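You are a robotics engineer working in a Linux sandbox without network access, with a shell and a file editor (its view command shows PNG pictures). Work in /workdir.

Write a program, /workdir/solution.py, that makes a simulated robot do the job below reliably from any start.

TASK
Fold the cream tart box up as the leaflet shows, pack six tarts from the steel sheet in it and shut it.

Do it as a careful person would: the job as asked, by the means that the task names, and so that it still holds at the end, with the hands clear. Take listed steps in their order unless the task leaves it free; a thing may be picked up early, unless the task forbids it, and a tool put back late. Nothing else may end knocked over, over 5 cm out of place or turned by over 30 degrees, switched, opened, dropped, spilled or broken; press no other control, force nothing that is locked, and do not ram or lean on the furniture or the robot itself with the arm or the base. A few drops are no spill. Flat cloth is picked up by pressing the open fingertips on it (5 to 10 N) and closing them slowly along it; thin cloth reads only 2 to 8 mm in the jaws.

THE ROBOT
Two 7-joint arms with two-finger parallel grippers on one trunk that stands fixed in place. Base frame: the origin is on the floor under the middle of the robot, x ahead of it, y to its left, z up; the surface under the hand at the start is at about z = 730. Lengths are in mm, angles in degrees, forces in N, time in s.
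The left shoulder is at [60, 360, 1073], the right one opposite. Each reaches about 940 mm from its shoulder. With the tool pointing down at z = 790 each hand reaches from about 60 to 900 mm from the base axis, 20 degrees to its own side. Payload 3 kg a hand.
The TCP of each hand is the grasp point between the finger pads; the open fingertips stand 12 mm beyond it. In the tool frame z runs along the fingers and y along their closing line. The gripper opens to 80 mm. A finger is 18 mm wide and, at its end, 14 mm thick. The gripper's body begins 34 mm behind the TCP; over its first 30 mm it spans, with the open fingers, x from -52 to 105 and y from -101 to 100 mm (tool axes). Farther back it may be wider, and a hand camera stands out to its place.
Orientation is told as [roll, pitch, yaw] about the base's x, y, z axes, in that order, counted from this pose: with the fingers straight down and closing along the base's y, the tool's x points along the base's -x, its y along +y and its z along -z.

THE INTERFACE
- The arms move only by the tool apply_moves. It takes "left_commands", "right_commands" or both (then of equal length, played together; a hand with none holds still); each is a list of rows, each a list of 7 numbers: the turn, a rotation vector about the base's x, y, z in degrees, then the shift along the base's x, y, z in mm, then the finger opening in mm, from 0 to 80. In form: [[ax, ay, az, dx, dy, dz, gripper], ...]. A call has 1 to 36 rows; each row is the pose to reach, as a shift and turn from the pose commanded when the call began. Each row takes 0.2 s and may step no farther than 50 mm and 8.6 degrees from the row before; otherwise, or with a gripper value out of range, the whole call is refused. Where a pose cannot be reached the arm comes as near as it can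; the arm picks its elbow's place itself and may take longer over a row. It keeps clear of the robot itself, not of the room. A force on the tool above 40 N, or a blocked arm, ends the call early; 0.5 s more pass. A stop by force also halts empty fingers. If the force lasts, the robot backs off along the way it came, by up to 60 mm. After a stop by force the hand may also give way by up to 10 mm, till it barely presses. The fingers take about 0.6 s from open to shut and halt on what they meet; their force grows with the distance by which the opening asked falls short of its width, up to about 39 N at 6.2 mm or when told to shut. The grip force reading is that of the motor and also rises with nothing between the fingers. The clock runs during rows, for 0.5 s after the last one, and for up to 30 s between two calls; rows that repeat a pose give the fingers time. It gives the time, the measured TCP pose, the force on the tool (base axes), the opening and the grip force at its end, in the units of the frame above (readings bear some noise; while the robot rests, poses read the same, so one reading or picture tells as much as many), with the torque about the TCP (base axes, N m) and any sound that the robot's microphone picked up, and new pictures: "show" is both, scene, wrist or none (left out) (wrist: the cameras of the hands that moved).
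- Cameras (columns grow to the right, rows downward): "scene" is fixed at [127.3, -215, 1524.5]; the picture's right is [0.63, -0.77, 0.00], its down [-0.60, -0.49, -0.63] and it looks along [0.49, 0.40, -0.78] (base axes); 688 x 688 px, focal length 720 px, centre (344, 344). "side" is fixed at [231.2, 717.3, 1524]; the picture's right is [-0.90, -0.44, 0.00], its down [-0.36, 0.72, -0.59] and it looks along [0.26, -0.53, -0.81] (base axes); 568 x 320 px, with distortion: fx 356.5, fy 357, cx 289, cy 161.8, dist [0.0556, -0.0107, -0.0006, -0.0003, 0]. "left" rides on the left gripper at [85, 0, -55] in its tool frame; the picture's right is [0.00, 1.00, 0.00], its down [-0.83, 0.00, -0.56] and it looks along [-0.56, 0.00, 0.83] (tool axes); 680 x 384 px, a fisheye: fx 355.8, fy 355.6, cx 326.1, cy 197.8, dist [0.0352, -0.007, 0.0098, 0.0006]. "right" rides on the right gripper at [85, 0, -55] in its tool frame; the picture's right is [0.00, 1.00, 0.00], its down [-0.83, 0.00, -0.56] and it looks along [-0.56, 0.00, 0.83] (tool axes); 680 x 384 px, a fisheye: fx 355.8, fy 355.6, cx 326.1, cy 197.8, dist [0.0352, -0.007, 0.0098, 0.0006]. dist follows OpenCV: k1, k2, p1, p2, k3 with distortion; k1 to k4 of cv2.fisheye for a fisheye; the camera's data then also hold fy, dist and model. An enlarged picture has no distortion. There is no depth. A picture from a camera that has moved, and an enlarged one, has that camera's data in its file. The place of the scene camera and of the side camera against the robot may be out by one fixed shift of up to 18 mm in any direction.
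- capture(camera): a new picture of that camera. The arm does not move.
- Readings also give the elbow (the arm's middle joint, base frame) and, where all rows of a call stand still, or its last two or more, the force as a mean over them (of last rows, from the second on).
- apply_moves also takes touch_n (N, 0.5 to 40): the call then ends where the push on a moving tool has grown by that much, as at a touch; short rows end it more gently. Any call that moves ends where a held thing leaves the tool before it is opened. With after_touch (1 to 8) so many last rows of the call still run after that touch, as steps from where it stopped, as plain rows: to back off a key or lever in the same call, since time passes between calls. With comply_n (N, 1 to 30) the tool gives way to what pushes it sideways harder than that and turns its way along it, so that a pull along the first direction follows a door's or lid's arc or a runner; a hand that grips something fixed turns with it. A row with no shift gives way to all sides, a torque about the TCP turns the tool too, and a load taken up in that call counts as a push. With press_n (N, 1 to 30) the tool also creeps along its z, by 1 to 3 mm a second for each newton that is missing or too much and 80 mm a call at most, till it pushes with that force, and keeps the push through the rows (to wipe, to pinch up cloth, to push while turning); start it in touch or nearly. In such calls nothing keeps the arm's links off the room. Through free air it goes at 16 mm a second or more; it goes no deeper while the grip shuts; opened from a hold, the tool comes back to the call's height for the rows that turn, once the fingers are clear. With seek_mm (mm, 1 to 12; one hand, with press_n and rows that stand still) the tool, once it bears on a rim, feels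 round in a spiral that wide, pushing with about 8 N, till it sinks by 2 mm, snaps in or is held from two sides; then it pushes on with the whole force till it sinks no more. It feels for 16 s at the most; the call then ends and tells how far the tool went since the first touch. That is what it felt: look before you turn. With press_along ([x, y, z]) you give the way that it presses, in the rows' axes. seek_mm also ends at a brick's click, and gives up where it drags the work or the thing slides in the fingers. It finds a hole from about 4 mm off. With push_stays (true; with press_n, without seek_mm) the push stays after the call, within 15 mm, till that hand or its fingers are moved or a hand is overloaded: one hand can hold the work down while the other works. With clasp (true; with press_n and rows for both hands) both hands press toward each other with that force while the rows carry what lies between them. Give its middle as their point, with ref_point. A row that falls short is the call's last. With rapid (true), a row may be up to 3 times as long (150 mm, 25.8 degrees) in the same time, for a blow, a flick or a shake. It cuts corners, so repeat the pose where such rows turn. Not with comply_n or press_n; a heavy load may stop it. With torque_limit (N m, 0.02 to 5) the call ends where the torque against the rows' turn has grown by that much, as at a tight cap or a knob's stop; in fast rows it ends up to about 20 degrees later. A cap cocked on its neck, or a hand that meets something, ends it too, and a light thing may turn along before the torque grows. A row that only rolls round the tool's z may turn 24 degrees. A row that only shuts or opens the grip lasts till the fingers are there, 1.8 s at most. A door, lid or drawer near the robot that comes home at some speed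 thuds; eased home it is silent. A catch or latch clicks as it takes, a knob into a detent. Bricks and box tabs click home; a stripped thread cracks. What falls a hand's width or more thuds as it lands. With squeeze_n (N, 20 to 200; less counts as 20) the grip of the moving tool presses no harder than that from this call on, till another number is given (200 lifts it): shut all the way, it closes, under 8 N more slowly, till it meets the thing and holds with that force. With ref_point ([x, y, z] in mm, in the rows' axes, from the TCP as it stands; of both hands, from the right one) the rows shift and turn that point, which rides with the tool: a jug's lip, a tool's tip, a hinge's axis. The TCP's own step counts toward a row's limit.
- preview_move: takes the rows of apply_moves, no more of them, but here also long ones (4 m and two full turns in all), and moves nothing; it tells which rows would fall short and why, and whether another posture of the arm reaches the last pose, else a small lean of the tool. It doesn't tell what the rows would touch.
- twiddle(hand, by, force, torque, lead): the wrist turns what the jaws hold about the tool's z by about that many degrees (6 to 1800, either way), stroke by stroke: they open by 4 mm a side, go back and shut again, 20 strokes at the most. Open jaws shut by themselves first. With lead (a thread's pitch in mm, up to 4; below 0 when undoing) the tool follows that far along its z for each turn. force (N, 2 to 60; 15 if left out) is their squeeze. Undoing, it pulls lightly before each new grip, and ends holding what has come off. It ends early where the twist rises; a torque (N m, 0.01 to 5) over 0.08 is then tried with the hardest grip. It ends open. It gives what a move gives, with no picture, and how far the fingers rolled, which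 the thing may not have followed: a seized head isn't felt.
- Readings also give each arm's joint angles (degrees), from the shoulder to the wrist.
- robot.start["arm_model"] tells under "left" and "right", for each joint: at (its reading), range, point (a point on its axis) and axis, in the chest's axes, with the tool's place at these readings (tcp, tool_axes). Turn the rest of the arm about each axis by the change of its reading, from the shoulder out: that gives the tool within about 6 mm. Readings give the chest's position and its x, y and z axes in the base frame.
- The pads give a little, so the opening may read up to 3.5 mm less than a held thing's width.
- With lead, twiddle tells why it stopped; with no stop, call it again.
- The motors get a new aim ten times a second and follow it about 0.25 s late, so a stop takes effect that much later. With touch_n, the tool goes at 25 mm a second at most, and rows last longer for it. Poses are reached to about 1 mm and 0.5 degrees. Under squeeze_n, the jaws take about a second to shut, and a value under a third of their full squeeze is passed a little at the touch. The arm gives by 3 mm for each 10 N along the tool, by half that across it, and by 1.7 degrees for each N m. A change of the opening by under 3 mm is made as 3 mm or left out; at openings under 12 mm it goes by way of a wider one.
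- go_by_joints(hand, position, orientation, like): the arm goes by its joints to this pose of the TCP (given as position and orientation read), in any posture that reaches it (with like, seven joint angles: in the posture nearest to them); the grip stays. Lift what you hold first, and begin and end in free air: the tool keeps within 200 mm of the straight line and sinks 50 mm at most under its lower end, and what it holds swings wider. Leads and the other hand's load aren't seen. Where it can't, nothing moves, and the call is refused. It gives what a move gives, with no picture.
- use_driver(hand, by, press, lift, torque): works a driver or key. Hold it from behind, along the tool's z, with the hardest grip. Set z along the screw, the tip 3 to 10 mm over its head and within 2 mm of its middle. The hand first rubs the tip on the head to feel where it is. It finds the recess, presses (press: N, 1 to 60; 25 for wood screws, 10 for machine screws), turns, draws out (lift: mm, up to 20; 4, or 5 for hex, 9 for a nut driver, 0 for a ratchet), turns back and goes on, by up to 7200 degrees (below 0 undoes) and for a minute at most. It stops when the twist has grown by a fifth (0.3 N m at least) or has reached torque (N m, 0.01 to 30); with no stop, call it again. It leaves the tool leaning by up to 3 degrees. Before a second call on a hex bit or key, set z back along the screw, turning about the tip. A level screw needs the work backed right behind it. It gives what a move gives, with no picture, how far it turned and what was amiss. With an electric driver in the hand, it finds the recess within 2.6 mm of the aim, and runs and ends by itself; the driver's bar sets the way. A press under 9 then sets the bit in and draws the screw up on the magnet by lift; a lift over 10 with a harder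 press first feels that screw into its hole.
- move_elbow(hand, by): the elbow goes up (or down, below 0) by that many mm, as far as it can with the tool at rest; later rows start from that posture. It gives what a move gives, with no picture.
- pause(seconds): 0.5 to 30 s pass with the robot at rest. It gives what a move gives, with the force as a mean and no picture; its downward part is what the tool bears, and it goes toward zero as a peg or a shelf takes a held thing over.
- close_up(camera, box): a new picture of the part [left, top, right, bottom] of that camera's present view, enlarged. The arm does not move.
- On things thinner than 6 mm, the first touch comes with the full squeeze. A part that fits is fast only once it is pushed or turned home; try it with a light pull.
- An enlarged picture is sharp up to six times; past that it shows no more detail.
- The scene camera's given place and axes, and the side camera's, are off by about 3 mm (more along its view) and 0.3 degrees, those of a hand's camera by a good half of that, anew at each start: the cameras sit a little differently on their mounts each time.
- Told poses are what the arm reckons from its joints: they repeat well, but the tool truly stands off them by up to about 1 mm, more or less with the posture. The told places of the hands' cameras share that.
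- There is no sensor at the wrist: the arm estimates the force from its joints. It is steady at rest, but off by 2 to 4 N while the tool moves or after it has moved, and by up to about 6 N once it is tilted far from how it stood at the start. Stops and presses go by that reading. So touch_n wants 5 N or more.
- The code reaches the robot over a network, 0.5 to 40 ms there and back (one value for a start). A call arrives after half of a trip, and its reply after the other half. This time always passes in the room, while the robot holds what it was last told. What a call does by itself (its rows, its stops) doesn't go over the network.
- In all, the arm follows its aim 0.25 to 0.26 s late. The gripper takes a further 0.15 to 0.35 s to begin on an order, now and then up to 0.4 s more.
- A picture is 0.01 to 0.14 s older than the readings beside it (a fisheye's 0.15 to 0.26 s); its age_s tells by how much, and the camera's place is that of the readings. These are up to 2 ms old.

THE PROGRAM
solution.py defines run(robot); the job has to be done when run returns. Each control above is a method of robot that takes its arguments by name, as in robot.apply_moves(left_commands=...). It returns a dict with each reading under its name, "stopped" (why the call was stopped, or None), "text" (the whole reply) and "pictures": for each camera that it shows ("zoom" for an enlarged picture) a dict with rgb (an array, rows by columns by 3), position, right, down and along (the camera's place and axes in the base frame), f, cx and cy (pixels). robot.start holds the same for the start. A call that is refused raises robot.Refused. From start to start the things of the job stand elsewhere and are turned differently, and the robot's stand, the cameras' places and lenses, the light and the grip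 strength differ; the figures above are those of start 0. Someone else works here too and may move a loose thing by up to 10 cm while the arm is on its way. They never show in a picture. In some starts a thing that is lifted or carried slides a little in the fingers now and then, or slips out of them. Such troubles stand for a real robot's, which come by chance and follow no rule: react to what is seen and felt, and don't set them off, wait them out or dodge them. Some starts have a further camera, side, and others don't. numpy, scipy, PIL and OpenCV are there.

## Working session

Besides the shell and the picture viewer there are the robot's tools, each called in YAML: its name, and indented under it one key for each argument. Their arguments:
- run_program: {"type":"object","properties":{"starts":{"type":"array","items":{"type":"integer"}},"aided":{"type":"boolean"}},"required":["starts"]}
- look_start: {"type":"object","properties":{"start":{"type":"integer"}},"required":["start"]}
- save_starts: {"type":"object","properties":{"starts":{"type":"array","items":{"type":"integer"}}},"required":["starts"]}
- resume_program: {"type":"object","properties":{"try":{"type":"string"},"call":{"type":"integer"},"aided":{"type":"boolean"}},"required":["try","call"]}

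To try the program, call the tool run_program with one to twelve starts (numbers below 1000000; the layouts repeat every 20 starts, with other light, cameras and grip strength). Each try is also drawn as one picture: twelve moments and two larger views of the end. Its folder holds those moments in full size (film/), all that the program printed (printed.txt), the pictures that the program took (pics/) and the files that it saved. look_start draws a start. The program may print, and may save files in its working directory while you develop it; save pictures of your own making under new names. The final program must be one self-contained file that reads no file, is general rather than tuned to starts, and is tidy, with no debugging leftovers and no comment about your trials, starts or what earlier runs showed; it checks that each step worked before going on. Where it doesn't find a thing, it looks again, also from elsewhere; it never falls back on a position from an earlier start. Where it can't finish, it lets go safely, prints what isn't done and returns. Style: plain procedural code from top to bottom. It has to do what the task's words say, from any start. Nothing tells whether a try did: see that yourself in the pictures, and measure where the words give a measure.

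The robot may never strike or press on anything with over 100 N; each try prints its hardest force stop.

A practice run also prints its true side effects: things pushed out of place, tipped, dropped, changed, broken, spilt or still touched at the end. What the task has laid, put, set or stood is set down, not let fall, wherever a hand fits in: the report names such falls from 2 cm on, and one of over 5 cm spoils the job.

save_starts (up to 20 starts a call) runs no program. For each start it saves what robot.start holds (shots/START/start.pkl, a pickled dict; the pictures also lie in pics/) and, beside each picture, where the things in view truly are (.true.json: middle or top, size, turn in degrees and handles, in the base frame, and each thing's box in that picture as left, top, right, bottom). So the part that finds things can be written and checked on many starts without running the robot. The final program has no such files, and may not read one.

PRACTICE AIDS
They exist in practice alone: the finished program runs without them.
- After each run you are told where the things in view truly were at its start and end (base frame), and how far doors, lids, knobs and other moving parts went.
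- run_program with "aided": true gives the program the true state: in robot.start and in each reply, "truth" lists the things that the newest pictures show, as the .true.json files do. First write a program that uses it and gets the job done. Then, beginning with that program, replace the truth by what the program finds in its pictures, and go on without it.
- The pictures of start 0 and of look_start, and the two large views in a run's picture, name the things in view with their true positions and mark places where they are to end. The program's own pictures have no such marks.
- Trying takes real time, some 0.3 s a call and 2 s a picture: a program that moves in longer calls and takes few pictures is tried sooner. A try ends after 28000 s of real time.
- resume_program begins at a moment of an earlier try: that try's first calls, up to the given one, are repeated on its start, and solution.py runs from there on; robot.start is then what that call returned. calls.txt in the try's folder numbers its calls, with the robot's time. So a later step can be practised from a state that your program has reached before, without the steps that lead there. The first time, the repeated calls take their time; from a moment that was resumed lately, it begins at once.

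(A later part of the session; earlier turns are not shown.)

run_program:
  starts: [1024,1025,1026,1027,1028,1029,1030,1031,1032,1033,1034,1039]

```text
start 1024: the program ran to its end; ended at 1022 s after 583 calls; force stops 0; side effects: none; picture: runs/134_start1024/film.png
truly, at the start (base frame, mm): cream tart box middle [412.0, 183.0, 731.0], turned 9.0 degrees; tart middle [608.0, -202.0, 744.0], turned -103.0 degrees; cream tart box inside top [412.0, 185.0, 733.0], turned 9.0 degrees; tart middle [482.0, -97.0, 744.0], turned 22.0 degrees; tart middle [554.0, -113.0, 744.0], turned -28.0 degrees; tart middle [625.0, -130.0, 744.0], turned -78.0 degrees; tart middle [466.0, -169.0, 744.0], turned -3.0 degrees; tart middle [537.0, -185.0, 744.0], turned -53.0 degrees; cream tart box right side middle [525.0, 200.0, 731.0], turned to 0.0 degrees (shut 90.0, open 0.0); cream tart box right front ear middle [540.0, 99.0, 731.0], turned to -0.0 degrees (shut 90.0, open 0.0); steel sheet middle [545.0, -149.0, 734.0], turned 77.0 degrees; cream tart box front wall middle [427.0, 85.0, 731.0], turned to -0.0 degrees (shut 90.0, open 0.0); cream tart box wall top middle [431.0, 59.0, 731.0], turned to -0.0 degrees (shut 90.0, open 0.0); cream tart box inner wall middle [435.0, 34.0, 731.0], turned to 0.0 degrees (shut 90.0, open 0.0); cream tart box right back ear middle [510.0, 298.0, 731.0], turned to 0.0 degrees (shut 90.0, open 0.0); basket middle [505.0, -375.0, 748.0], turned -90.0 degrees
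truly, at the end (base frame, mm): cream tart box middle [513.0, 188.0, 731.0], turned 14.0 degrees; tart middle [462.0, 205.0, 743.0], turned 20.0 degrees; cream tart box inside top [513.0, 190.0, 733.0], turned 14.0 degrees; tart middle [506.0, 216.0, 743.0], turned -30.0 degrees; tart middle [552.0, 227.0, 743.0], turned -79.0 degrees; tart middle [473.0, 157.0, 743.0], turned -5.0 degrees; tart middle [518.0, 168.0, 743.0], turned -54.0 degrees; tart middle [562.0, 179.0, 743.0], turned -105.0 degrees; cream tart box wall top middle [531.0, 117.0, 777.0], turned to 86.7 degrees (shut 90.0, open 0.0); cream tart box lid middle [511.0, 195.0, 776.0], turned to 93.5 degrees (shut 90.0, open 0.0); cream tart box lid flap middle [529.0, 125.0, 756.0], turned to 86.1 degrees (shut 90.0, open 0.0); cream tart box inner wall middle [530.0, 121.0, 755.0], turned to 92.4 degrees (shut 90.0, open 0.0); cream tart box front wall middle [531.0, 114.0, 754.0], turned to 89.4 degrees (shut 90.0, open 0.0); cream tart box left front ear middle [469.0, 102.0, 754.0], turned to 89.6 degrees (shut 90.0, open 0.0); cream tart box left lid wing middle [428.0, 172.0, 758.0], turned to 92.6 degrees (shut 90.0, open 0.0); cream tart box left side middle [424.0, 167.0, 754.0], turned to 89.8 degrees (shut 90.0, open 0.0)
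truly, parts that move: cream tart box right side turns from 90 (shut) to 0 (open) degrees: 0 at the start, 0 to 146.4 on the way, 89.4 at the end; cream tart box right front ear turns from 90 (shut) to 0 (open) degrees: -0 at the start, -27.9 to 147.5 on the way, 89.6 at the end; cream tart box front wall turns from 90 (shut) to 0 (open) degrees: -0 at the start, -0 to 90.6 on the way, 89.4 at the end; cream tart box wall top turns from 90 (shut) to 0 (open) degrees: -0 at the start, -0 to 97.4 on the way, 86.7 at the end; cream tart box inner wall turns from 90 (shut) to 0 (open) degrees: 0 at the start, 0 to 108.9 on the way, 92.4 at the end; cream tart box right back ear turns from 90 (shut) to 0 (open) degrees: 0 at the start, -27.9 to 150.8 on the way, 89.3 at the end; cream tart box right lid wing turns from 90 (shut) to 0 (open) degrees: 0 at the start, 0 to 153.2 on the way, 91.3 at the end; cream tart box lid turns from 90 (shut) to 0 (open) degrees: -0 at the start, -0 to 93.5 on the way, 93.5 at the end
The box is folded, packed and shut.

start 1025: the program ran to its end; ended at 1253 s after 693 calls; force stops 1, the hardest at 40 N; side effects: none; picture: runs/134_start1025/film.png
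truly, at the start (base frame, mm): cream tart box middle [411.0, 174.0, 731.0], turned -2.0 degrees; tart middle [553.0, -94.0, 744.0], turned -74.0 degrees; cream tart box inside top [412.0, 176.0, 733.0], turned -2.0 degrees; tart middle [409.0, -72.0, 744.0], turned 26.0 degrees; tart middle [397.0, -145.0, 744.0], turned 1.0 degrees; tart middle [470.0, -156.0, 744.0], turned -49.0 degrees; tart middle [481.0, -83.0, 744.0], turned -24.0 degrees; tart middle [542.0, -167.0, 744.0], turned -99.0 degrees; leaflet middle [703.0, 292.0, 863.0], turned -96.0 degrees; steel sheet middle [475.0, -119.0, 734.0], turned 81.0 degrees; cream tart box right back ear middle [528.0, 270.0, 731.0], turned to 0.0 degrees (shut 90.0, open 0.0); basket middle [455.0, -375.0, 748.0], turned -90.0 degrees; cream tart box right side middle [526.0, 171.0, 731.0], turned to 0.0 degrees (shut 90.0, open 0.0); cream tart box right lid wing middle [521.0, 367.0, 731.0], turned to 0.0 degrees (shut 90.0, open 0.0); cream tart box right front ear middle [522.0, 69.0, 731.0], turned to -0.0 degrees (shut 90.0, open 0.0); cream tart box inner wall middle [407.0, 24.0, 731.0], turned to 0.0 degrees (shut 90.0, open 0.0)
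truly, at the end (base frame, mm): cream tart box middle [446.0, 241.0, 731.0], turned 14.0 degrees; tart middle [394.0, 256.0, 743.0], turned 24.0 degrees; cream tart box inside top [446.0, 243.0, 733.0], turned 14.0 degrees; tart middle [440.0, 267.0, 743.0], turned -26.0 degrees; tart middle [485.0, 278.0, 743.0], turned -75.0 degrees; tart middle [405.0, 208.0, 743.0], turned 0.0 degrees; tart middle [451.0, 219.0, 743.0], turned -51.0 degrees; tart middle [497.0, 230.0, 743.0], turned -100.0 degrees; cream tart box wall top middle [464.0, 170.0, 777.0], turned to 86.5 degrees (shut 90.0, open 0.0); cream tart box lid middle [445.0, 248.0, 776.0], turned to 93.0 degrees (shut 90.0, open 0.0); cream tart box lid flap middle [462.0, 178.0, 758.0], turned to 86.5 degrees (shut 90.0, open 0.0); cream tart box inner wall middle [463.0, 173.0, 755.0], turned to 92.6 degrees (shut 90.0, open 0.0); cream tart box front wall middle [465.0, 167.0, 754.0], turned to 89.4 degrees (shut 90.0, open 0.0); cream tart box left front ear middle [403.0, 155.0, 754.0], turned to 89.6 degrees (shut 90.0, open 0.0); cream tart box left lid wing middle [361.0, 225.0, 759.0], turned to 89.1 degrees (shut 90.0, open 0.0); cream tart box left side middle [358.0, 219.0, 754.0], turned to 90.0 degrees (shut 90.0, open 0.0)
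truly, parts that move: cream tart box right back ear turns from 90 (shut) to 0 (open) degrees: 0 at the start, -27.9 to 151.6 on the way, 89.3 at the end; cream tart box right side turns from 90 (shut) to 0 (open) degrees: 0 at the start, 0 to 146.6 on the way, 89.4 at the end; cream tart box right lid wing turns from 90 (shut) to 0 (open) degrees: 0 at the start, 0 to 154.5 on the way, 92.1 at the end; cream tart box right front ear turns from 90 (shut) to 0 (open) degrees: -0 at the start, -27.9 to 146.9 on the way, 89.6 at the end; cream tart box inner wall turns from 90 (shut) to 0 (open) degrees: 0 at the start, 0 to 109.1 on the way, 92.6 at the end; cream tart box lid flap turns from 90 (shut) to 0 (open) degrees: 0 at the start, 0 to 118 on the way, 86.5 at the end; cream tart box lid turns from 90 (shut) to 0 (open) degrees: 0 at the start, -0.1 to 93 on the way, 93 at the end; cream tart box back wall turns from 90 (shut) to 0 (open) degrees: -0 at the start, -0.2 to 90.5 on the way, 87.2 at the end
Trouble: stopped in row 7 (left hand): the force on the tool passed its limit at 40 N (the readings are from after the stop); the commanded pose is now the measured one
The box is folded, packed and shut.

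start 1026: the program ran to its end; ended at 1111 s after 616 calls; force stops 1, the hardest at 40 N; side effects: none; picture: runs/134_start1026/film.png
truly, at the start (base frame, mm): cream tart box middle [495.0, 252.0, 731.0], turned 2.0 degrees; tart middle [569.0, -103.0, 744.0], turned -48.0 degrees; cream tart box inside top [495.0, 253.0, 733.0], turned 2.0 degrees; tart middle [506.0, -19.0, 744.0], turned 27.0 degrees; tart middle [579.0, -29.0, 744.0], turned -23.0 degrees; tart middle [651.0, -39.0, 744.0], turned -73.0 degrees; tart middle [496.0, -93.0, 744.0], turned 2.0 degrees; tart middle [641.0, -113.0, 744.0], turned -98.0 degrees; cream tart box right side middle [609.0, 256.0, 731.0], turned to 0.0 degrees (shut 90.0, open 0.0); cream tart box back wall middle [491.0, 351.0, 731.0], turned to -0.0 degrees (shut 90.0, open 0.0); cream tart box right back ear middle [605.0, 354.0, 731.0], turned to 0.0 degrees (shut 90.0, open 0.0); cream tart box front wall middle [498.0, 152.0, 731.0], turned to -0.0 degrees (shut 90.0, open 0.0); cream tart box right front ear middle [612.0, 154.0, 731.0], turned to -0.0 degrees (shut 90.0, open 0.0); cream tart box wall top middle [499.0, 126.0, 731.0], turned to -0.0 degrees (shut 90.0, open 0.0); cream tart box left side middle [380.0, 247.0, 731.0], turned to 0.0 degrees (shut 90.0, open 0.0); cream tart box inner wall middle [500.0, 101.0, 731.0], turned to 0.0 degrees (shut 90.0, open 0.0)
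truly, at the end (base frame, mm): cream tart box middle [451.0, 244.0, 731.0], turned 14.0 degrees; tart middle [399.0, 260.0, 743.0], turned 26.0 degrees; cream tart box inside top [451.0, 245.0, 733.0], turned 14.0 degrees; tart middle [445.0, 271.0, 743.0], turned -24.0 degrees; tart middle [490.0, 282.0, 743.0], turned -74.0 degrees; tart middle [411.0, 212.0, 743.0], turned 1.0 degrees; tart middle [456.0, 223.0, 743.0], turned -50.0 degrees; tart middle [502.0, 234.0, 743.0], turned -99.0 degrees; cream tart box wall top middle [468.0, 172.0, 777.0], turned to 85.4 degrees (shut 90.0, open 0.0); cream tart box lid middle [449.0, 251.0, 775.0], turned to 93.7 degrees (shut 90.0, open 0.0); cream tart box lid flap middle [466.0, 180.0, 756.0], turned to 85.9 degrees (shut 90.0, open 0.0); cream tart box inner wall middle [467.0, 176.0, 755.0], turned to 93.6 degrees (shut 90.0, open 0.0); cream tart box front wall middle [469.0, 169.0, 754.0], turned to 89.4 degrees (shut 90.0, open 0.0); cream tart box left front ear middle [407.0, 158.0, 754.0], turned to 89.6 degrees (shut 90.0, open 0.0); cream tart box left lid wing middle [366.0, 228.0, 758.0], turned to 91.2 degrees (shut 90.0, open 0.0); cream tart box left side middle [362.0, 222.0, 754.0], turned to 89.8 degrees (shut 90.0, open 0.0)
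truly, parts that move: cream tart box right side turns from 90 (shut) to 0 (open) degrees: 0 at the start, 0 to 144.6 on the way, 89.5 at the end; cream tart box back wall turns from 90 (shut) to 0 (open) degrees: -0 at the start, -0.9 to 90.6 on the way, 87.2 at the end; cream tart box right back ear turns from 90 (shut) to 0 (open) degrees: 0 at the start, -23.9 to 148.5 on the way, 89.4 at the end; cream tart box front wall turns from 90 (shut) to 0 (open) degrees: -0 at the start, -0 to 90.6 on the way, 89.4 at the end; cream tart box right front ear turns from 90 (shut) to 0 (open) degrees: -0 at the start, -23.9 to 135.5 on the way, 89.6 at the end; cream tart box wall top turns from 90 (shut) to 0 (open) degrees: -0 at the start, -0 to 89.8 on the way, 85.4 at the end; cream tart box left side turns from 90 (shut) to 0 (open) degrees: 0 at the start, -0.1 to 147.1 on the way, 89.8 at the end; cream tart box inner wall turns from 90 (shut) to 0 (open) degrees: 0 at the start, 0 to 104.7 on the way, 93.6 at the end
Trouble: stopped in row 11 (left hand): the force on the tool passed its limit at 40 N (the readings are from after the stop); the commanded pose is now the measured one
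The box is folded, packed and shut.

start 1027: the program ran to its end; ended at 1003 s after 568 calls; force stops 0; side effects: none; picture: runs/134_start1027/film.png
truly, at the start (base frame, mm): cream tart box middle [440.0, 117.0, 731.0], turned 17.0 degrees; tart middle [381.0, -206.0, 744.0], turned 127.0 degrees; cream tart box inside top [439.0, 118.0, 733.0], turned 17.0 degrees; tart middle [508.0, -104.0, 744.0], turned -158.0 degrees; tart middle [366.0, -134.0, 744.0], turned 102.0 degrees; tart middle [452.0, -192.0, 744.0], turned 177.0 degrees; tart middle [437.0, -119.0, 744.0], turned 152.0 degrees; tart middle [524.0, -177.0, 744.0], turned -133.0 degrees; cream tart box front wall middle [468.0, 22.0, 731.0], turned to -0.0 degrees (shut 90.0, open 0.0); cream tart box wall top middle [476.0, -3.0, 731.0], turned to -0.0 degrees (shut 90.0, open 0.0); cream tart box right side middle [549.0, 150.0, 731.0], turned to 0.0 degrees (shut 90.0, open 0.0); cream tart box right front ear middle [578.0, 52.0, 731.0], turned to -0.0 degrees (shut 90.0, open 0.0); cream tart box inner wall middle [483.0, -28.0, 731.0], turned to 0.0 degrees (shut 90.0, open 0.0); cream tart box left side middle [331.0, 84.0, 731.0], turned to 0.0 degrees (shut 90.0, open 0.0); cream tart box back wall middle [411.0, 212.0, 731.0], turned to -0.0 degrees (shut 90.0, open 0.0); cream tart box left front ear middle [360.0, -13.0, 731.0], turned to -0.0 degrees (shut 90.0, open 0.0)
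truly, at the end (base frame, mm): cream tart box middle [528.0, 196.0, 731.0], turned 19.0 degrees; tart middle [475.0, 207.0, 743.0], turned -161.0 degrees; cream tart box inside top [527.0, 198.0, 733.0], turned 19.0 degrees; tart middle [518.0, 223.0, 743.0], turned 149.0 degrees; tart middle [562.0, 238.0, 743.0], turned 98.0 degrees; tart middle [490.0, 161.0, 743.0], turned -136.0 degrees; tart middle [534.0, 176.0, 743.0], turned 177.0 degrees; tart middle [578.0, 192.0, 743.0], turned 124.0 degrees; cream tart box wall top middle [552.0, 127.0, 777.0], turned to 86.5 degrees (shut 90.0, open 0.0); cream tart box lid middle [526.0, 202.0, 773.0], turned to 93.6 degrees (shut 90.0, open 0.0); cream tart box left front ear middle [492.0, 106.0, 754.0], turned to 89.6 degrees (shut 90.0, open 0.0); cream tart box inner wall middle [551.0, 131.0, 755.0], turned to 92.6 degrees (shut 90.0, open 0.0); cream tart box front wall middle [553.0, 124.0, 754.0], turned to 89.4 degrees (shut 90.0, open 0.0); cream tart box lid flap middle [549.0, 134.0, 752.0], turned to 86.4 degrees (shut 90.0, open 0.0); cream tart box left lid wing middle [445.0, 171.0, 756.0], turned to 91.4 degrees (shut 90.0, open 0.0); cream tart box left side middle [441.0, 166.0, 754.0], turned to 89.8 degrees (shut 90.0, open 0.0)
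truly, parts that move: cream tart box front wall turns from 90 (shut) to 0 (open) degrees: -0 at the start, -0 to 90.6 on the way, 89.4 at the end; cream tart box wall top turns from 90 (shut) to 0 (open) degrees: -0 at the start, -0 to 97.6 on the way, 86.5 at the end; cream tart box right side turns from 90 (shut) to 0 (open) degrees: 0 at the start, 0 to 145.8 on the way, 89.5 at the end; cream tart box right front ear turns from 90 (shut) to 0 (open) degrees: -0 at the start, -27.3 to 150 on the way, 89.6 at the end; cream tart box inner wall turns from 90 (shut) to 0 (open) degrees: 0 at the start, 0 to 108.9 on the way, 92.6 at the end; cream tart box left side turns from 90 (shut) to 0 (open) degrees: 0 at the start, -0.1 to 148.1 on the way, 89.8 at the end; cream tart box back wall turns from 90 (shut) to 0 (open) degrees: -0 at the start, -0.4 to 90.6 on the way, 88.9 at the end; cream tart box left front ear turns from 90 (shut) to 0 (open) degrees: -0 at the start, -34.8 to 144.8 on the way, 89.6 at the end
The box is folded, packed and shut.

start 1028: the program ran to its end; ended at 1196 s after 692 calls; force stops 1, the hardest at 40 N; side effects: none; picture: runs/134_start1028/film.png
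truly, at the start (base frame, mm): cream tart box middle [452.0, 268.0, 731.0], turned 6.0 degrees; tart middle [440.0, -108.0, 744.0], turned 159.0 degrees; cream tart box inside top [452.0, 270.0, 733.0], turned 6.0 degrees; tart middle [374.0, -27.0, 744.0], turned 84.0 degrees; tart middle [447.0, -34.0, 744.0], turned 134.0 degrees; tart middle [367.0, -100.0, 744.0], turned 109.0 degrees; tart middle [512.0, -115.0, 744.0], turned -151.0 degrees; tart middle [520.0, -41.0, 744.0], turned -176.0 degrees; steel sheet middle [443.0, -71.0, 734.0], turned -96.0 degrees; leaflet middle [739.0, 207.0, 863.0], turned -91.0 degrees; cream tart box right side middle [565.0, 281.0, 731.0], turned to 0.0 degrees (shut 90.0, open 0.0); cream tart box right front ear middle [576.0, 180.0, 731.0], turned to -0.0 degrees (shut 90.0, open 0.0); basket middle [505.0, -325.0, 748.0], turned -90.0 degrees; cream tart box front wall middle [463.0, 170.0, 731.0], turned to -0.0 degrees (shut 90.0, open 0.0); cream tart box wall top middle [466.0, 144.0, 731.0], turned to -0.0 degrees (shut 90.0, open 0.0); cream tart box inner wall middle [468.0, 119.0, 731.0], turned to 0.0 degrees (shut 90.0, open 0.0)
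truly, at the end (base frame, mm): cream tart box middle [473.0, 220.0, 731.0], turned 15.0 degrees; tart middle [419.0, 236.0, 743.0], turned 84.0 degrees; cream tart box inside top [472.0, 222.0, 733.0], turned 15.0 degrees; tart middle [465.0, 247.0, 743.0], turned 133.0 degrees; tart middle [510.0, 260.0, 743.0], turned -175.0 degrees; tart middle [433.0, 188.0, 743.0], turned 110.0 degrees; tart middle [478.0, 200.0, 743.0], turned 159.0 degrees; tart middle [523.0, 212.0, 743.0], turned -150.0 degrees; cream tart box wall top middle [492.0, 149.0, 777.0], turned to 86.6 degrees (shut 90.0, open 0.0); cream tart box lid middle [471.0, 227.0, 775.0], turned to 93.8 degrees (shut 90.0, open 0.0); cream tart box lid flap middle [490.0, 157.0, 756.0], turned to 85.8 degrees (shut 90.0, open 0.0); cream tart box inner wall middle [491.0, 153.0, 755.0], turned to 92.5 degrees (shut 90.0, open 0.0); cream tart box front wall middle [493.0, 146.0, 754.0], turned to 89.4 degrees (shut 90.0, open 0.0); cream tart box left lid wing middle [388.0, 202.0, 758.0], turned to 90.5 degrees (shut 90.0, open 0.0); cream tart box left side middle [384.0, 197.0, 754.0], turned to 89.9 degrees (shut 90.0, open 0.0); cream tart box right front ear middle [553.0, 166.0, 754.0], turned to 89.6 degrees (shut 90.0, open 0.0)
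truly, parts that move: cream tart box right side turns from 90 (shut) to 0 (open) degrees: 0 at the start, 0 to 146.3 on the way, 89.5 at the end; cream tart box right front ear turns from 90 (shut) to 0 (open) degrees: -0 at the start, -27.9 to 148.4 on the way, 89.6 at the end; cream tart box front wall turns from 90 (shut) to 0 (open) degrees: -0 at the start, -0.1 to 90.6 on the way, 89.4 at the end; cream tart box wall top turns from 90 (shut) to 0 (open) degrees: -0 at the start, -0 to 97.5 on the way, 86.6 at the end; cream tart box inner wall turns from 90 (shut) to 0 (open) degrees: 0 at the start, 0 to 110 on the way, 92.5 at the end; cream tart box lid turns from 90 (shut) to 0 (open) degrees: 0 at the start, 0 to 93.8 on the way, 93.8 at the end; cream tart box back wall turns from 90 (shut) to 0 (open) degrees: -0 at the start, -0.2 to 90.6 on the way, 87.3 at the end; cream tart box right lid wing turns from 90 (shut) to 0 (open) degrees: 0 at the start, 0 to 152.4 on the way, 90.8 at the end
Trouble: the arms have too little room here
Trouble: stopped in row 17 (left hand): the force on the tool passed its limit at 40 N (the readings are from after the stop); the commanded pose is now the measured one
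The box is folded, packed and shut.

start 1029: the program ran to its end; ended at 1059 s after 615 calls; force stops 2, the hardest at 40 N; side effects: none; picture: runs/134_start1029/film.png
truly, at the start (base frame, mm): cream tart box middle [487.0, 224.0, 731.0], turned 27.0 degrees; tart middle [436.0, -110.0, 744.0], turned -34.0 degrees; cream tart box inside top [486.0, 225.0, 733.0], turned 27.0 degrees; tart middle [363.0, -117.0, 744.0], turned 16.0 degrees; tart middle [508.0, -103.0, 744.0], turned -84.0 degrees; tart middle [356.0, -43.0, 744.0], turned 41.0 degrees; tart middle [429.0, -36.0, 744.0], turned -9.0 degrees; tart middle [501.0, -29.0, 744.0], turned -59.0 degrees; cream tart box right side middle [589.0, 275.0, 731.0], turned to 0.0 degrees (shut 90.0, open 0.0); leaflet middle [766.0, 275.0, 863.0], turned -95.0 degrees; cream tart box right front ear middle [635.0, 184.0, 731.0], turned to -0.0 degrees (shut 90.0, open 0.0); cream tart box right back ear middle [544.0, 363.0, 731.0], turned to 0.0 degrees (shut 90.0, open 0.0); cream tart box front wall middle [532.0, 135.0, 731.0], turned to -0.0 degrees (shut 90.0, open 0.0); cream tart box wall top middle [544.0, 112.0, 731.0], turned to -0.0 degrees (shut 90.0, open 0.0); cream tart box back wall middle [442.0, 312.0, 731.0], turned to -0.0 degrees (shut 90.0, open 0.0); cream tart box inner wall middle [555.0, 89.0, 731.0], turned to 0.0 degrees (shut 90.0, open 0.0)
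truly, at the end (base frame, mm): cream tart box middle [464.0, 232.0, 731.0], turned 14.0 degrees; tart middle [412.0, 248.0, 743.0], turned -60.0 degrees; cream tart box inside top [464.0, 234.0, 733.0], turned 14.0 degrees; tart middle [457.0, 261.0, 743.0], turned -10.0 degrees; tart middle [503.0, 273.0, 743.0], turned 40.0 degrees; tart middle [425.0, 201.0, 743.0], turned -85.0 degrees; tart middle [470.0, 213.0, 743.0], turned -34.0 degrees; tart middle [515.0, 224.0, 743.0], turned 14.0 degrees; cream tart box wall top middle [482.0, 161.0, 777.0], turned to 86.0 degrees (shut 90.0, open 0.0); cream tart box lid middle [462.0, 239.0, 773.0], turned to 95.2 degrees (shut 90.0, open 0.0); cream tart box inner wall middle [481.0, 165.0, 755.0], turned to 93.0 degrees (shut 90.0, open 0.0); cream tart box front wall middle [483.0, 158.0, 754.0], turned to 89.4 degrees (shut 90.0, open 0.0); cream tart box left front ear middle [421.0, 146.0, 754.0], turned to 89.6 degrees (shut 90.0, open 0.0); cream tart box lid flap middle [480.0, 169.0, 752.0], turned to 84.4 degrees (shut 90.0, open 0.0); cream tart box left lid wing middle [379.0, 216.0, 756.0], turned to 91.0 degrees (shut 90.0, open 0.0); cream tart box left side middle [375.0, 210.0, 754.0], turned to 89.9 degrees (shut 90.0, open 0.0)
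truly, parts that move: cream tart box right side turns from 90 (shut) to 0 (open) degrees: 0 at the start, 0 to 144 on the way, 89.7 at the end; cream tart box right front ear turns from 90 (shut) to 0 (open) degrees: -0 at the start, -22.5 to 150.9 on the way, 89.6 at the end; cream tart box right back ear turns from 90 (shut) to 0 (open) degrees: 0 at the start, -22.4 to 150.4 on the way, 89.4 at the end; cream tart box front wall turns from 90 (shut) to 0 (open) degrees: -0 at the start, -0 to 90.6 on the way, 89.4 at the end; cream tart box wall top turns from 90 (shut) to 0 (open) degrees: -0 at the start, -0.1 to 97.5 on the way, 86 at the end; cream tart box back wall turns from 90 (shut) to 0 (open) degrees: -0 at the start, -0.2 to 90.6 on the way, 87.4 at the end; cream tart box inner wall turns from 90 (shut) to 0 (open) degrees: 0 at the start, 0 to 105.4 on the way, 93 at the end; cream tart box right lid wing turns from 90 (shut) to 0 (open) degrees: 0 at the start, 0 to 155.7 on the way, 92.5 at the end
Trouble: stopped in row 18 (left hand): the force on the tool passed its limit at 40 N (the readings are from after the stop); the commanded pose is now the measured one
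Trouble: stopped in row 5 (left hand): the force on the tool passed its limit at 40 N (the readings are from after the stop); the commanded pose is now the measured one
The box is folded, packed and shut.

start 1030: the program ran to its end; ended at 1126 s after 645 calls; force stops 0; side effects: none; picture: runs/134_start1030/film.png
truly, at the start (base frame, mm): cream tart box middle [468.0, 238.0, 731.0], turned 32.0 degrees; tart middle [479.0, -99.0, 744.0], turned -22.0 degrees; cream tart box inside top [467.0, 239.0, 733.0], turned 32.0 degrees; tart middle [525.0, -6.0, 744.0], turned -47.0 degrees; tart middle [410.0, -122.0, 744.0], turned 28.0 degrees; tart middle [456.0, -29.0, 744.0], turned 3.0 degrees; tart middle [387.0, -52.0, 744.0], turned 53.0 degrees; tart middle [548.0, -76.0, 744.0], turned -72.0 degrees; cream tart box front wall middle [521.0, 153.0, 731.0], turned to -0.0 degrees (shut 90.0, open 0.0); cream tart box wall top middle [535.0, 132.0, 731.0], turned to -0.0 degrees (shut 90.0, open 0.0); cream tart box right side middle [564.0, 298.0, 731.0], turned to 0.0 degrees (shut 90.0, open 0.0); cream tart box left side middle [371.0, 177.0, 731.0], turned to 0.0 degrees (shut 90.0, open 0.0); cream tart box back wall middle [415.0, 322.0, 731.0], turned to -0.0 degrees (shut 90.0, open 0.0); cream tart box inner wall middle [548.0, 110.0, 731.0], turned to 0.0 degrees (shut 90.0, open 0.0); cream tart box right front ear middle [619.0, 212.0, 731.0], turned to -0.0 degrees (shut 90.0, open 0.0); cream tart box left front ear middle [426.0, 91.0, 731.0], turned to -0.0 degrees (shut 90.0, open 0.0)
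truly, at the end (base frame, mm): cream tart box middle [449.0, 244.0, 731.0], turned 15.0 degrees; tart middle [397.0, 259.0, 743.0], turned -46.0 degrees; cream tart box inside top [449.0, 246.0, 733.0], turned 15.0 degrees; tart middle [441.0, 273.0, 743.0], turned 4.0 degrees; tart middle [486.0, 285.0, 743.0], turned 53.0 degrees; tart middle [409.0, 213.0, 743.0], turned -71.0 degrees; tart middle [455.0, 225.0, 743.0], turned -22.0 degrees; tart middle [500.0, 237.0, 743.0], turned 29.0 degrees; cream tart box wall top middle [468.0, 173.0, 777.0], turned to 87.5 degrees (shut 90.0, open 0.0); cream tart box lid middle [448.0, 250.0, 773.0], turned to 93.5 degrees (shut 90.0, open 0.0); cream tart box inner wall middle [467.0, 177.0, 755.0], turned to 91.6 degrees (shut 90.0, open 0.0); cream tart box left front ear middle [407.0, 157.0, 754.0], turned to 89.6 degrees (shut 90.0, open 0.0); cream tart box front wall middle [469.0, 170.0, 754.0], turned to 89.3 degrees (shut 90.0, open 0.0); cream tart box lid flap middle [466.0, 180.0, 752.0], turned to 86.5 degrees (shut 90.0, open 0.0); cream tart box left lid wing middle [364.0, 225.0, 756.0], turned to 90.0 degrees (shut 90.0, open 0.0); cream tart box left side middle [361.0, 221.0, 754.0], turned to 89.9 degrees (shut 90.0, open 0.0)
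truly, parts that move: cream tart box front wall turns from 90 (shut) to 0 (open) degrees: -0 at the start, -0 to 90.6 on the way, 89.3 at the end; cream tart box wall top turns from 90 (shut) to 0 (open) degrees: -0 at the start, -0 to 97.5 on the way, 87.5 at the end; cream tart box right side turns from 90 (shut) to 0 (open) degrees: 0 at the start, 0 to 145.8 on the way, 89.5 at the end; cream tart box left side turns from 90 (shut) to 0 (open) degrees: 0 at the start, 0 to 147.6 on the way, 89.9 at the end; cream tart box back wall turns from 90 (shut) to 0 (open) degrees: -0 at the start, -0.2 to 90.6 on the way, 89.1 at the end; cream tart box inner wall turns from 90 (shut) to 0 (open) degrees: 0 at the start, 0 to 109.4 on the way, 91.6 at the end; cream tart box right front ear turns from 90 (shut) to 0 (open) degrees: -0 at the start, -27.4 to 154.8 on the way, 89.6 at the end; cream tart box left front ear turns from 90 (shut) to 0 (open) degrees: -0 at the start, -32.8 to 143.9 on the way, 89.6 at the end
The box is folded, packed and shut.

start 1031: the program ran to its end; ended at 981 s after 561 calls; force stops 1, the hardest at 40 N; side effects: none; picture: runs/134_start1031/film.png
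truly, at the start (base frame, mm): cream tart box middle [600.0, 180.0, 731.0], turned 7.0 degrees; tart middle [490.0, -142.0, 744.0], turned 117.0 degrees; cream tart box inside top [600.0, 182.0, 733.0], turned 7.0 degrees; tart middle [632.0, -62.0, 744.0], turned -168.0 degrees; tart middle [487.0, -68.0, 744.0], turned 92.0 degrees; tart middle [560.0, -65.0, 744.0], turned 142.0 degrees; tart middle [563.0, -139.0, 744.0], turned 167.0 degrees; tart middle [636.0, -136.0, 744.0], turned -143.0 degrees; cream tart box left back ear middle [475.0, 263.0, 731.0], turned to 0.0 degrees (shut 90.0, open 0.0); cream tart box back wall middle [587.0, 278.0, 731.0], turned to -0.0 degrees (shut 90.0, open 0.0); cream tart box left side middle [487.0, 165.0, 731.0], turned to 0.0 degrees (shut 90.0, open 0.0); cream tart box left lid wing middle [472.0, 361.0, 731.0], turned to 0.0 degrees (shut 90.0, open 0.0); cream tart box lid middle [575.0, 372.0, 731.0], turned to 0.0 degrees (shut 90.0, open 0.0); basket middle [555.0, -375.0, 748.0], turned -90.0 degrees; cream tart box left front ear middle [500.0, 64.0, 731.0], turned to -0.0 degrees (shut 90.0, open 0.0); cream tart box front wall middle [613.0, 81.0, 731.0], turned to -0.0 degrees (shut 90.0, open 0.0)
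truly, at the end (base frame, mm): cream tart box middle [574.0, 162.0, 731.0], turned 19.0 degrees; tart middle [521.0, 173.0, 743.0], turned -171.0 degrees; cream tart box inside top [574.0, 164.0, 733.0], turned 19.0 degrees; tart middle [564.0, 188.0, 743.0], turned 138.0 degrees; tart middle [610.0, 202.0, 743.0], turned 90.0 degrees; tart middle [535.0, 126.0, 743.0], turned -78.0 degrees; tart middle [580.0, 142.0, 743.0], turned 165.0 degrees; tart middle [626.0, 157.0, 743.0], turned 115.0 degrees; cream tart box wall top middle [598.0, 93.0, 777.0], turned to 83.1 degrees (shut 90.0, open 0.0); cream tart box lid middle [572.0, 169.0, 776.0], turned to 93.2 degrees (shut 90.0, open 0.0); cream tart box lid flap middle [596.0, 101.0, 757.0], turned to 86.4 degrees (shut 90.0, open 0.0); cream tart box left front ear middle [539.0, 72.0, 754.0], turned to 89.6 degrees (shut 90.0, open 0.0); cream tart box inner wall middle [597.0, 96.0, 755.0], turned to 95.9 degrees (shut 90.0, open 0.0); cream tart box front wall middle [600.0, 90.0, 754.0], turned to 89.4 degrees (shut 90.0, open 0.0); cream tart box left lid wing middle [491.0, 138.0, 759.0], turned to 91.4 degrees (shut 90.0, open 0.0); cream tart box left side middle [488.0, 132.0, 754.0], turned to 89.8 degrees (shut 90.0, open 0.0)
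truly, parts that move: cream tart box left back ear turns from 90 (shut) to 0 (open) degrees: 0 at the start, -23.8 to 151.1 on the way, 89.4 at the end; cream tart box back wall turns from 90 (shut) to 0 (open) degrees: -0 at the start, -0.4 to 90.6 on the way, 87.2 at the end; cream tart box left side turns from 90 (shut) to 0 (open) degrees: 0 at the start, -0.1 to 144.5 on the way, 89.8 at the end; cream tart box left lid wing turns from 90 (shut) to 0 (open) degrees: 0 at the start, -0.1 to 153.4 on the way, 91.4 at the end; cream tart box lid turns from 90 (shut) to 0 (open) degrees: 0 at the start, 0 to 93.2 on the way, 93.2 at the end; cream tart box left front ear turns from 90 (shut) to 0 (open) degrees: -0 at the start, -23.8 to 143.3 on the way, 89.6 at the end; cream tart box front wall turns from 90 (shut) to 0 (open) degrees: -0 at the start, -0 to 90.6 on the way, 89.4 at the end; cream tart box lid flap turns from 90 (shut) to 0 (open) degrees: 0 at the start, 0 to 116.3 on the way, 86.4 at the end
Trouble: another tart lies in the way of the fingers
The box is folded, packed and shut.

start 1032: the program ran to its end; ended at 1144 s after 641 calls; force stops 0; side effects: none; picture: runs/134_start1032/film.png
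truly, at the start (base frame, mm): cream tart box middle [513.0, 264.0, 731.0], turned -26.0 degrees; tart middle [373.0, -170.0, 744.0], turned -158.0 degrees; cream tart box inside top [513.0, 265.0, 733.0], turned -26.0 degrees; tart middle [299.0, -166.0, 744.0], turned 177.0 degrees; tart middle [377.0, -97.0, 744.0], turned -108.0 degrees; tart middle [381.0, -24.0, 744.0], turned -58.0 degrees; tart middle [307.0, -20.0, 744.0], turned -83.0 degrees; tart middle [303.0, -93.0, 744.0], turned -133.0 degrees; cream tart box right side middle [615.0, 214.0, 731.0], turned to 0.0 degrees (shut 90.0, open 0.0); cream tart box right front ear middle [571.0, 123.0, 731.0], turned to -0.0 degrees (shut 90.0, open 0.0); cream tart box front wall middle [469.0, 175.0, 731.0], turned to -0.0 degrees (shut 90.0, open 0.0); cream tart box right back ear middle [658.0, 303.0, 731.0], turned to 0.0 degrees (shut 90.0, open 0.0); cream tart box back wall middle [556.0, 353.0, 731.0], turned to -0.0 degrees (shut 90.0, open 0.0); cream tart box wall top middle [458.0, 151.0, 731.0], turned to -0.0 degrees (shut 90.0, open 0.0); basket middle [455.0, -325.0, 748.0], turned -90.0 degrees; cream tart box inner wall middle [447.0, 128.0, 731.0], turned to 0.0 degrees (shut 90.0, open 0.0)
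truly, at the end (base frame, mm): cream tart box middle [527.0, 199.0, 731.0], turned 21.0 degrees; tart middle [474.0, 208.0, 743.0], turned -85.0 degrees; cream tart box inside top [527.0, 201.0, 733.0], turned 21.0 degrees; tart middle [518.0, 225.0, 743.0], turned -60.0 degrees; tart middle [561.0, 242.0, 743.0], turned -134.0 degrees; tart middle [491.0, 162.0, 743.0], turned -109.0 degrees; tart middle [535.0, 179.0, 743.0], turned 176.0 degrees; tart middle [578.0, 196.0, 743.0], turned -161.0 degrees; cream tart box wall top middle [554.0, 131.0, 777.0], turned to 85.9 degrees (shut 90.0, open 0.0); cream tart box lid middle [525.0, 206.0, 775.0], turned to 94.2 degrees (shut 90.0, open 0.0); cream tart box left front ear middle [495.0, 108.0, 754.0], turned to 89.6 degrees (shut 90.0, open 0.0); cream tart box inner wall middle [553.0, 134.0, 755.0], turned to 93.2 degrees (shut 90.0, open 0.0); cream tart box lid flap middle [551.0, 138.0, 755.0], turned to 85.4 degrees (shut 90.0, open 0.0); cream tart box front wall middle [555.0, 127.0, 754.0], turned to 89.4 degrees (shut 90.0, open 0.0); cream tart box left lid wing middle [445.0, 172.0, 757.0], turned to 91.2 degrees (shut 90.0, open 0.0); cream tart box left side middle [442.0, 166.0, 754.0], turned to 90.1 degrees (shut 90.0, open 0.0)
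truly, parts that move: cream tart box right side turns from 90 (shut) to 0 (open) degrees: 0 at the start, 0 to 144.5 on the way, 89.5 at the end; cream tart box right front ear turns from 90 (shut) to 0 (open) degrees: -0 at the start, -23.7 to 149.8 on the way, 89.6 at the end; cream tart box front wall turns from 90 (shut) to 0 (open) degrees: -0 at the start, -0 to 90.6 on the way, 89.4 at the end; cream tart box right back ear turns from 90 (shut) to 0 (open) degrees: 0 at the start, -23.7 to 148.3 on the way, 89.4 at the end; cream tart box back wall turns from 90 (shut) to 0 (open) degrees: -0 at the start, -0.4 to 90.6 on the way, 87.3 at the end; cream tart box wall top turns from 90 (shut) to 0 (open) degrees: -0 at the start, -0.1 to 97.5 on the way, 85.9 at the end; cream tart box inner wall turns from 90 (shut) to 0 (open) degrees: 0 at the start, 0 to 108.5 on the way, 93.2 at the end; cream tart box left back ear turns from 90 (shut) to 0 (open) degrees: 0 at the start, -27.7 to 149.5 on the way, 89.4 at the end
The box is folded, packed and shut.

start 1033: the program ran to its end; ended at 1063 s after 598 calls; force stops 1, the hardest at 40 N; side effects: none; picture: runs/134_start1033/film.png
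truly, at the start (base frame, mm): cream tart box middle [538.0, 154.0, 731.0], turned 34.0 degrees; tart middle [364.0, -165.0, 744.0], turned 94.0 degrees; cream tart box inside top [537.0, 155.0, 733.0], turned 34.0 degrees; tart middle [432.0, -192.0, 744.0], turned 144.0 degrees; tart middle [391.0, -96.0, 744.0], turned 69.0 degrees; tart middle [500.0, -218.0, 744.0], turned -166.0 degrees; tart middle [527.0, -149.0, 744.0], turned 169.0 degrees; tart middle [459.0, -123.0, 744.0], turned 119.0 degrees; basket middle [455.0, -425.0, 748.0], turned -90.0 degrees; cream tart box right side middle [632.0, 218.0, 731.0], turned to 0.0 degrees (shut 90.0, open 0.0); cream tart box back wall middle [482.0, 236.0, 731.0], turned to -0.0 degrees (shut 90.0, open 0.0); steel sheet middle [446.0, -157.0, 734.0], turned -111.0 degrees; cream tart box front wall middle [594.0, 72.0, 731.0], turned to -0.0 degrees (shut 90.0, open 0.0); cream tart box right back ear middle [576.0, 299.0, 731.0], turned to 0.0 degrees (shut 90.0, open 0.0); cream tart box wall top middle [609.0, 50.0, 731.0], turned to -0.0 degrees (shut 90.0, open 0.0); cream tart box right front ear middle [690.0, 134.0, 731.0], turned to -0.0 degrees (shut 90.0, open 0.0)
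truly, at the end (base frame, mm): cream tart box middle [526.0, 194.0, 731.0], turned 19.0 degrees; tart middle [473.0, 206.0, 743.0], turned 65.0 degrees; cream tart box inside top [525.0, 195.0, 733.0], turned 19.0 degrees; tart middle [517.0, 219.0, 743.0], turned 115.0 degrees; tart middle [561.0, 235.0, 743.0], turned 165.0 degrees; tart middle [489.0, 158.0, 743.0], turned 90.0 degrees; tart middle [533.0, 174.0, 743.0], turned 140.0 degrees; tart middle [577.0, 189.0, 743.0], turned -169.0 degrees; cream tart box wall top middle [550.0, 124.0, 777.0], turned to 86.8 degrees (shut 90.0, open 0.0); cream tart box lid middle [523.0, 201.0, 775.0], turned to 93.8 degrees (shut 90.0, open 0.0); cream tart box left front ear middle [490.0, 104.0, 754.0], turned to 89.6 degrees (shut 90.0, open 0.0); cream tart box lid flap middle [547.0, 132.0, 756.0], turned to 85.8 degrees (shut 90.0, open 0.0); cream tart box inner wall middle [549.0, 128.0, 755.0], turned to 92.3 degrees (shut 90.0, open 0.0); cream tart box front wall middle [551.0, 121.0, 754.0], turned to 89.4 degrees (shut 90.0, open 0.0); cream tart box left lid wing middle [442.0, 170.0, 758.0], turned to 91.3 degrees (shut 90.0, open 0.0); cream tart box left side middle [439.0, 164.0, 754.0], turned to 89.8 degrees (shut 90.0, open 0.0)
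truly, parts that move: cream tart box right side turns from 90 (shut) to 0 (open) degrees: 0 at the start, 0 to 145.4 on the way, 89.5 at the end; cream tart box back wall turns from 90 (shut) to 0 (open) degrees: -0 at the start, -0.2 to 90.6 on the way, 87.3 at the end; cream tart box front wall turns from 90 (shut) to 0 (open) degrees: -0 at the start, -0 to 90.6 on the way, 89.4 at the end; cream tart box right back ear turns from 90 (shut) to 0 (open) degrees: 0 at the start, -26.2 to 147 on the way, 89.4 at the end; cream tart box wall top turns from 90 (shut) to 0 (open) degrees: -0 at the start, -0 to 97.5 on the way, 86.8 at the end; cream tart box right front ear turns from 90 (shut) to 0 (open) degrees: -0 at the start, -26.3 to 148.9 on the way, 89.6 at the end; cream tart box right lid wing turns from 90 (shut) to 0 (open) degrees: 0 at the start, 0 to 153.4 on the way, 91.4 at the end; cream tart box lid flap turns from 90 (shut) to 0 (open) degrees: 0 at the start, 0 to 116.2 on the way, 85.8 at the end
Trouble: stopped in row 7 (left hand): the force on the tool passed its limit at 40 N (the readings are from after the stop); the commanded pose is now the measured one
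The box is folded, packed and shut.

start 1034: the program ran to its end; ended at 1190 s after 652 calls; force stops 0; side effects: none; picture: runs/134_start1034/film.png
truly, at the start (base frame, mm): cream tart box middle [545.0, 260.0, 731.0], turned -30.0 degrees; tart middle [717.0, -31.0, 744.0], turned 174.0 degrees; cream tart box inside top [546.0, 262.0, 733.0], turned -30.0 degrees; tart middle [646.0, -11.0, 744.0], turned 124.0 degrees; tart middle [626.0, -83.0, 744.0], turned 149.0 degrees; tart middle [696.0, -103.0, 744.0], turned -161.0 degrees; tart middle [576.0, 9.0, 744.0], turned 74.0 degrees; tart middle [556.0, -63.0, 744.0], turned 99.0 degrees; cream tart box back wall middle [595.0, 346.0, 731.0], turned to -0.0 degrees (shut 90.0, open 0.0); steel sheet middle [636.0, -47.0, 734.0], turned -106.0 degrees; cream tart box right back ear middle [693.0, 289.0, 731.0], turned to 0.0 degrees (shut 90.0, open 0.0); cream tart box lid middle [641.0, 428.0, 731.0], turned to 0.0 degrees (shut 90.0, open 0.0); cream tart box right side middle [644.0, 204.0, 731.0], turned to 0.0 degrees (shut 90.0, open 0.0); cream tart box right lid wing middle [733.0, 379.0, 731.0], turned to 0.0 degrees (shut 90.0, open 0.0); cream tart box left back ear middle [495.0, 403.0, 731.0], turned to 0.0 degrees (shut 90.0, open 0.0); cream tart box left side middle [446.0, 317.0, 731.0], turned to 0.0 degrees (shut 90.0, open 0.0)
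truly, at the end (base frame, mm): cream tart box middle [505.0, 210.0, 731.0], turned 4.0 degrees; cream tart box inside top [505.0, 211.0, 733.0], turned 4.0 degrees; tart middle [506.0, 188.0, 743.0], turned 145.0 degrees; tart middle [554.0, 190.0, 743.0], turned -164.0 degrees; cream tart box wall top middle [510.0, 136.0, 777.0], turned to 86.5 degrees (shut 90.0, open 0.0); cream tart box lid flap middle [509.0, 144.0, 757.0], turned to 86.4 degrees (shut 90.0, open 0.0); cream tart box front wall middle [510.0, 133.0, 754.0], turned to 89.4 degrees (shut 90.0, open 0.0); cream tart box back wall middle [500.0, 287.0, 754.0], turned to 87.2 degrees (shut 90.0, open 0.0); cream tart box inner wall middle [510.0, 140.0, 755.0], turned to 92.6 degrees (shut 90.0, open 0.0); cream tart box lid middle [505.0, 217.0, 776.0], turned to 93.2 degrees (shut 90.0, open 0.0); cream tart box left front ear middle [447.0, 132.0, 754.0], turned to 89.6 degrees (shut 90.0, open 0.0); cream tart box right back ear middle [566.0, 287.0, 754.0], turned to 89.4 degrees (shut 90.0, open 0.0); cream tart box left back ear middle [434.0, 279.0, 754.0], turned to 89.4 degrees (shut 90.0, open 0.0); cream tart box right lid wing middle [591.0, 219.0, 759.0], turned to 91.1 degrees (shut 90.0, open 0.0); cream tart box left lid wing middle [419.0, 208.0, 759.0], turned to 92.1 degrees (shut 90.0, open 0.0); cream tart box left side middle [414.0, 204.0, 754.0], turned to 89.7 degrees (shut 90.0, open 0.0)
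truly, parts that move: cream tart box back wall turns from 90 (shut) to 0 (open) degrees: -0 at the start, -0.4 to 90.6 on the way, 87.2 at the end; cream tart box right back ear turns from 90 (shut) to 0 (open) degrees: 0 at the start, -25.5 to 149.6 on the way, 89.4 at the end; cream tart box lid turns from 90 (shut) to 0 (open) degrees: 0 at the start, -0.3 to 93.2 on the way, 93.2 at the end; cream tart box right side turns from 90 (shut) to 0 (open) degrees: 0 at the start, 0 to 145.2 on the way, 89.6 at the end; cream tart box right lid wing turns from 90 (shut) to 0 (open) degrees: 0 at the start, 0 to 152.7 on the way, 91.1 at the end; cream tart box left back ear turns from 90 (shut) to 0 (open) degrees: 0 at the start, -27.9 to 155.1 on the way, 89.4 at the end; cream tart box left side turns from 90 (shut) to 0 (open) degrees: 0 at the start, -0.1 to 146.4 on the way, 89.7 at the end; cream tart box left lid wing turns from 90 (shut) to 0 (open) degrees: 0 at the start, -0.1 to 154.3 on the way, 92.1 at the end
The box is folded, packed and shut.

start 1039: the program ran to its end; ended at 757 s after 396 calls; force stops 1, the hardest at 40 N; side effects: none; picture: runs/134_start1039/film.png
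truly, at the start (base frame, mm): cream tart box middle [542.0, 249.0, 731.0], turned 26.0 degrees; tart middle [640.0, -107.0, 744.0], turned 172.0 degrees; cream tart box inside top [542.0, 251.0, 733.0], turned 26.0 degrees; tart middle [559.0, -43.0, 744.0], turned 97.0 degrees; tart middle [713.0, -98.0, 744.0], turned -138.0 degrees; tart middle [631.0, -34.0, 744.0], turned 147.0 degrees; tart middle [703.0, -25.0, 744.0], turned -163.0 degrees; tart middle [568.0, -117.0, 744.0], turned 122.0 degrees; cream tart box right side middle [645.0, 299.0, 731.0], turned to 0.0 degrees (shut 90.0, open 0.0); cream tart box right back ear middle [602.0, 388.0, 731.0], turned to 0.0 degrees (shut 90.0, open 0.0); cream tart box back wall middle [499.0, 338.0, 731.0], turned to -0.0 degrees (shut 90.0, open 0.0); cream tart box right front ear middle [689.0, 208.0, 731.0], turned to -0.0 degrees (shut 90.0, open 0.0); cream tart box front wall middle [586.0, 160.0, 731.0], turned to -0.0 degrees (shut 90.0, open 0.0); cream tart box right lid wing middle [550.0, 471.0, 731.0], turned to 0.0 degrees (shut 90.0, open 0.0); cream tart box wall top middle [597.0, 137.0, 731.0], turned to -0.0 degrees (shut 90.0, open 0.0); cream tart box lid middle [458.0, 423.0, 731.0], turned to -0.0 degrees (shut 90.0, open 0.0)
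truly, at the end (base frame, mm): cream tart box middle [470.0, 196.0, 731.0], turned 12.0 degrees; tart middle [640.0, -107.0, 744.0], turned 172.0 degrees; cream tart box inside top [470.0, 198.0, 733.0], turned 12.0 degrees; tart middle [559.0, -43.0, 744.0], turned 97.0 degrees; tart middle [713.0, -98.0, 744.0], turned -138.0 degrees; tart middle [631.0, -34.0, 744.0], turned 147.0 degrees; tart middle [703.0, -25.0, 744.0], turned -163.0 degrees; tart middle [568.0, -117.0, 744.0], turned 122.0 degrees; cream tart box left front ear middle [420.0, 107.0, 759.0], turned to 84.2 degrees (shut 90.0, open 0.0); cream tart box left side middle [377.0, 175.0, 754.0], turned to 79.4 degrees (shut 90.0, open 0.0); cream tart box inner wall middle [501.0, 57.0, 755.0], turned to 1.4 degrees (shut 90.0, open 0.0); cream tart box right front ear middle [559.0, 123.0, 757.0], turned to 54.3 degrees (shut 90.0, open 0.0); cream tart box lid middle [429.0, 385.0, 732.0], turned to 0.0 degrees (shut 90.0, open 0.0); cream tart box front wall middle [492.0, 99.0, 733.0], turned to 3.6 degrees (shut 90.0, open 0.0); cream tart box wall top middle [497.0, 75.0, 737.0], turned to 41.1 degrees (shut 90.0, open 0.0); cream tart box left back ear middle [385.0, 253.0, 758.0], turned to 87.3 degrees (shut 90.0, open 0.0)
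truly, parts that move: cream tart box right side turns from 90 (shut) to 0 (open) degrees: 0 at the start, 0 to 143.4 on the way, 82.8 at the end; cream tart box right back ear turns from 90 (shut) to 0 (open) degrees: 0 at the start, -20.8 to 150.7 on the way, 89 at the end; cream tart box back wall turns from 90 (shut) to 0 (open) degrees: -0 at the start, -0.4 to 2.2 on the way, -0 at the end; cream tart box right front ear turns from 90 (shut) to 0 (open) degrees: -0 at the start, -20.8 to 94.1 on the way, 54.3 at the end; cream tart box front wall turns from 90 (shut) to 0 (open) degrees: -0 at the start, -0 to 11.7 on the way, 3.6 at the end; cream tart box right lid wing turns from 90 (shut) to 0 (open) degrees: 0 at the start, 0 to 0.4 on the way, 0.4 at the end; cream tart box wall top turns from 90 (shut) to 0 (open) degrees: -0 at the start, -0 to 57.9 on the way, 41.1 at the end; cream tart box lid turns from 90 (shut) to 0 (open) degrees: -0 at the start, -0.3 to 0.1 on the way, 0 at the end
Trouble: the box seems to have moved
Trouble: the box seems to have moved
Trouble: the box seems to have moved
Trouble: the box seems to have moved
Stopped: the front wall is not locked
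Not done: front wall, left wing, right wing, tuck, back wall, packing the tarts, shutting the lid, setting the box back from the table's edge
```

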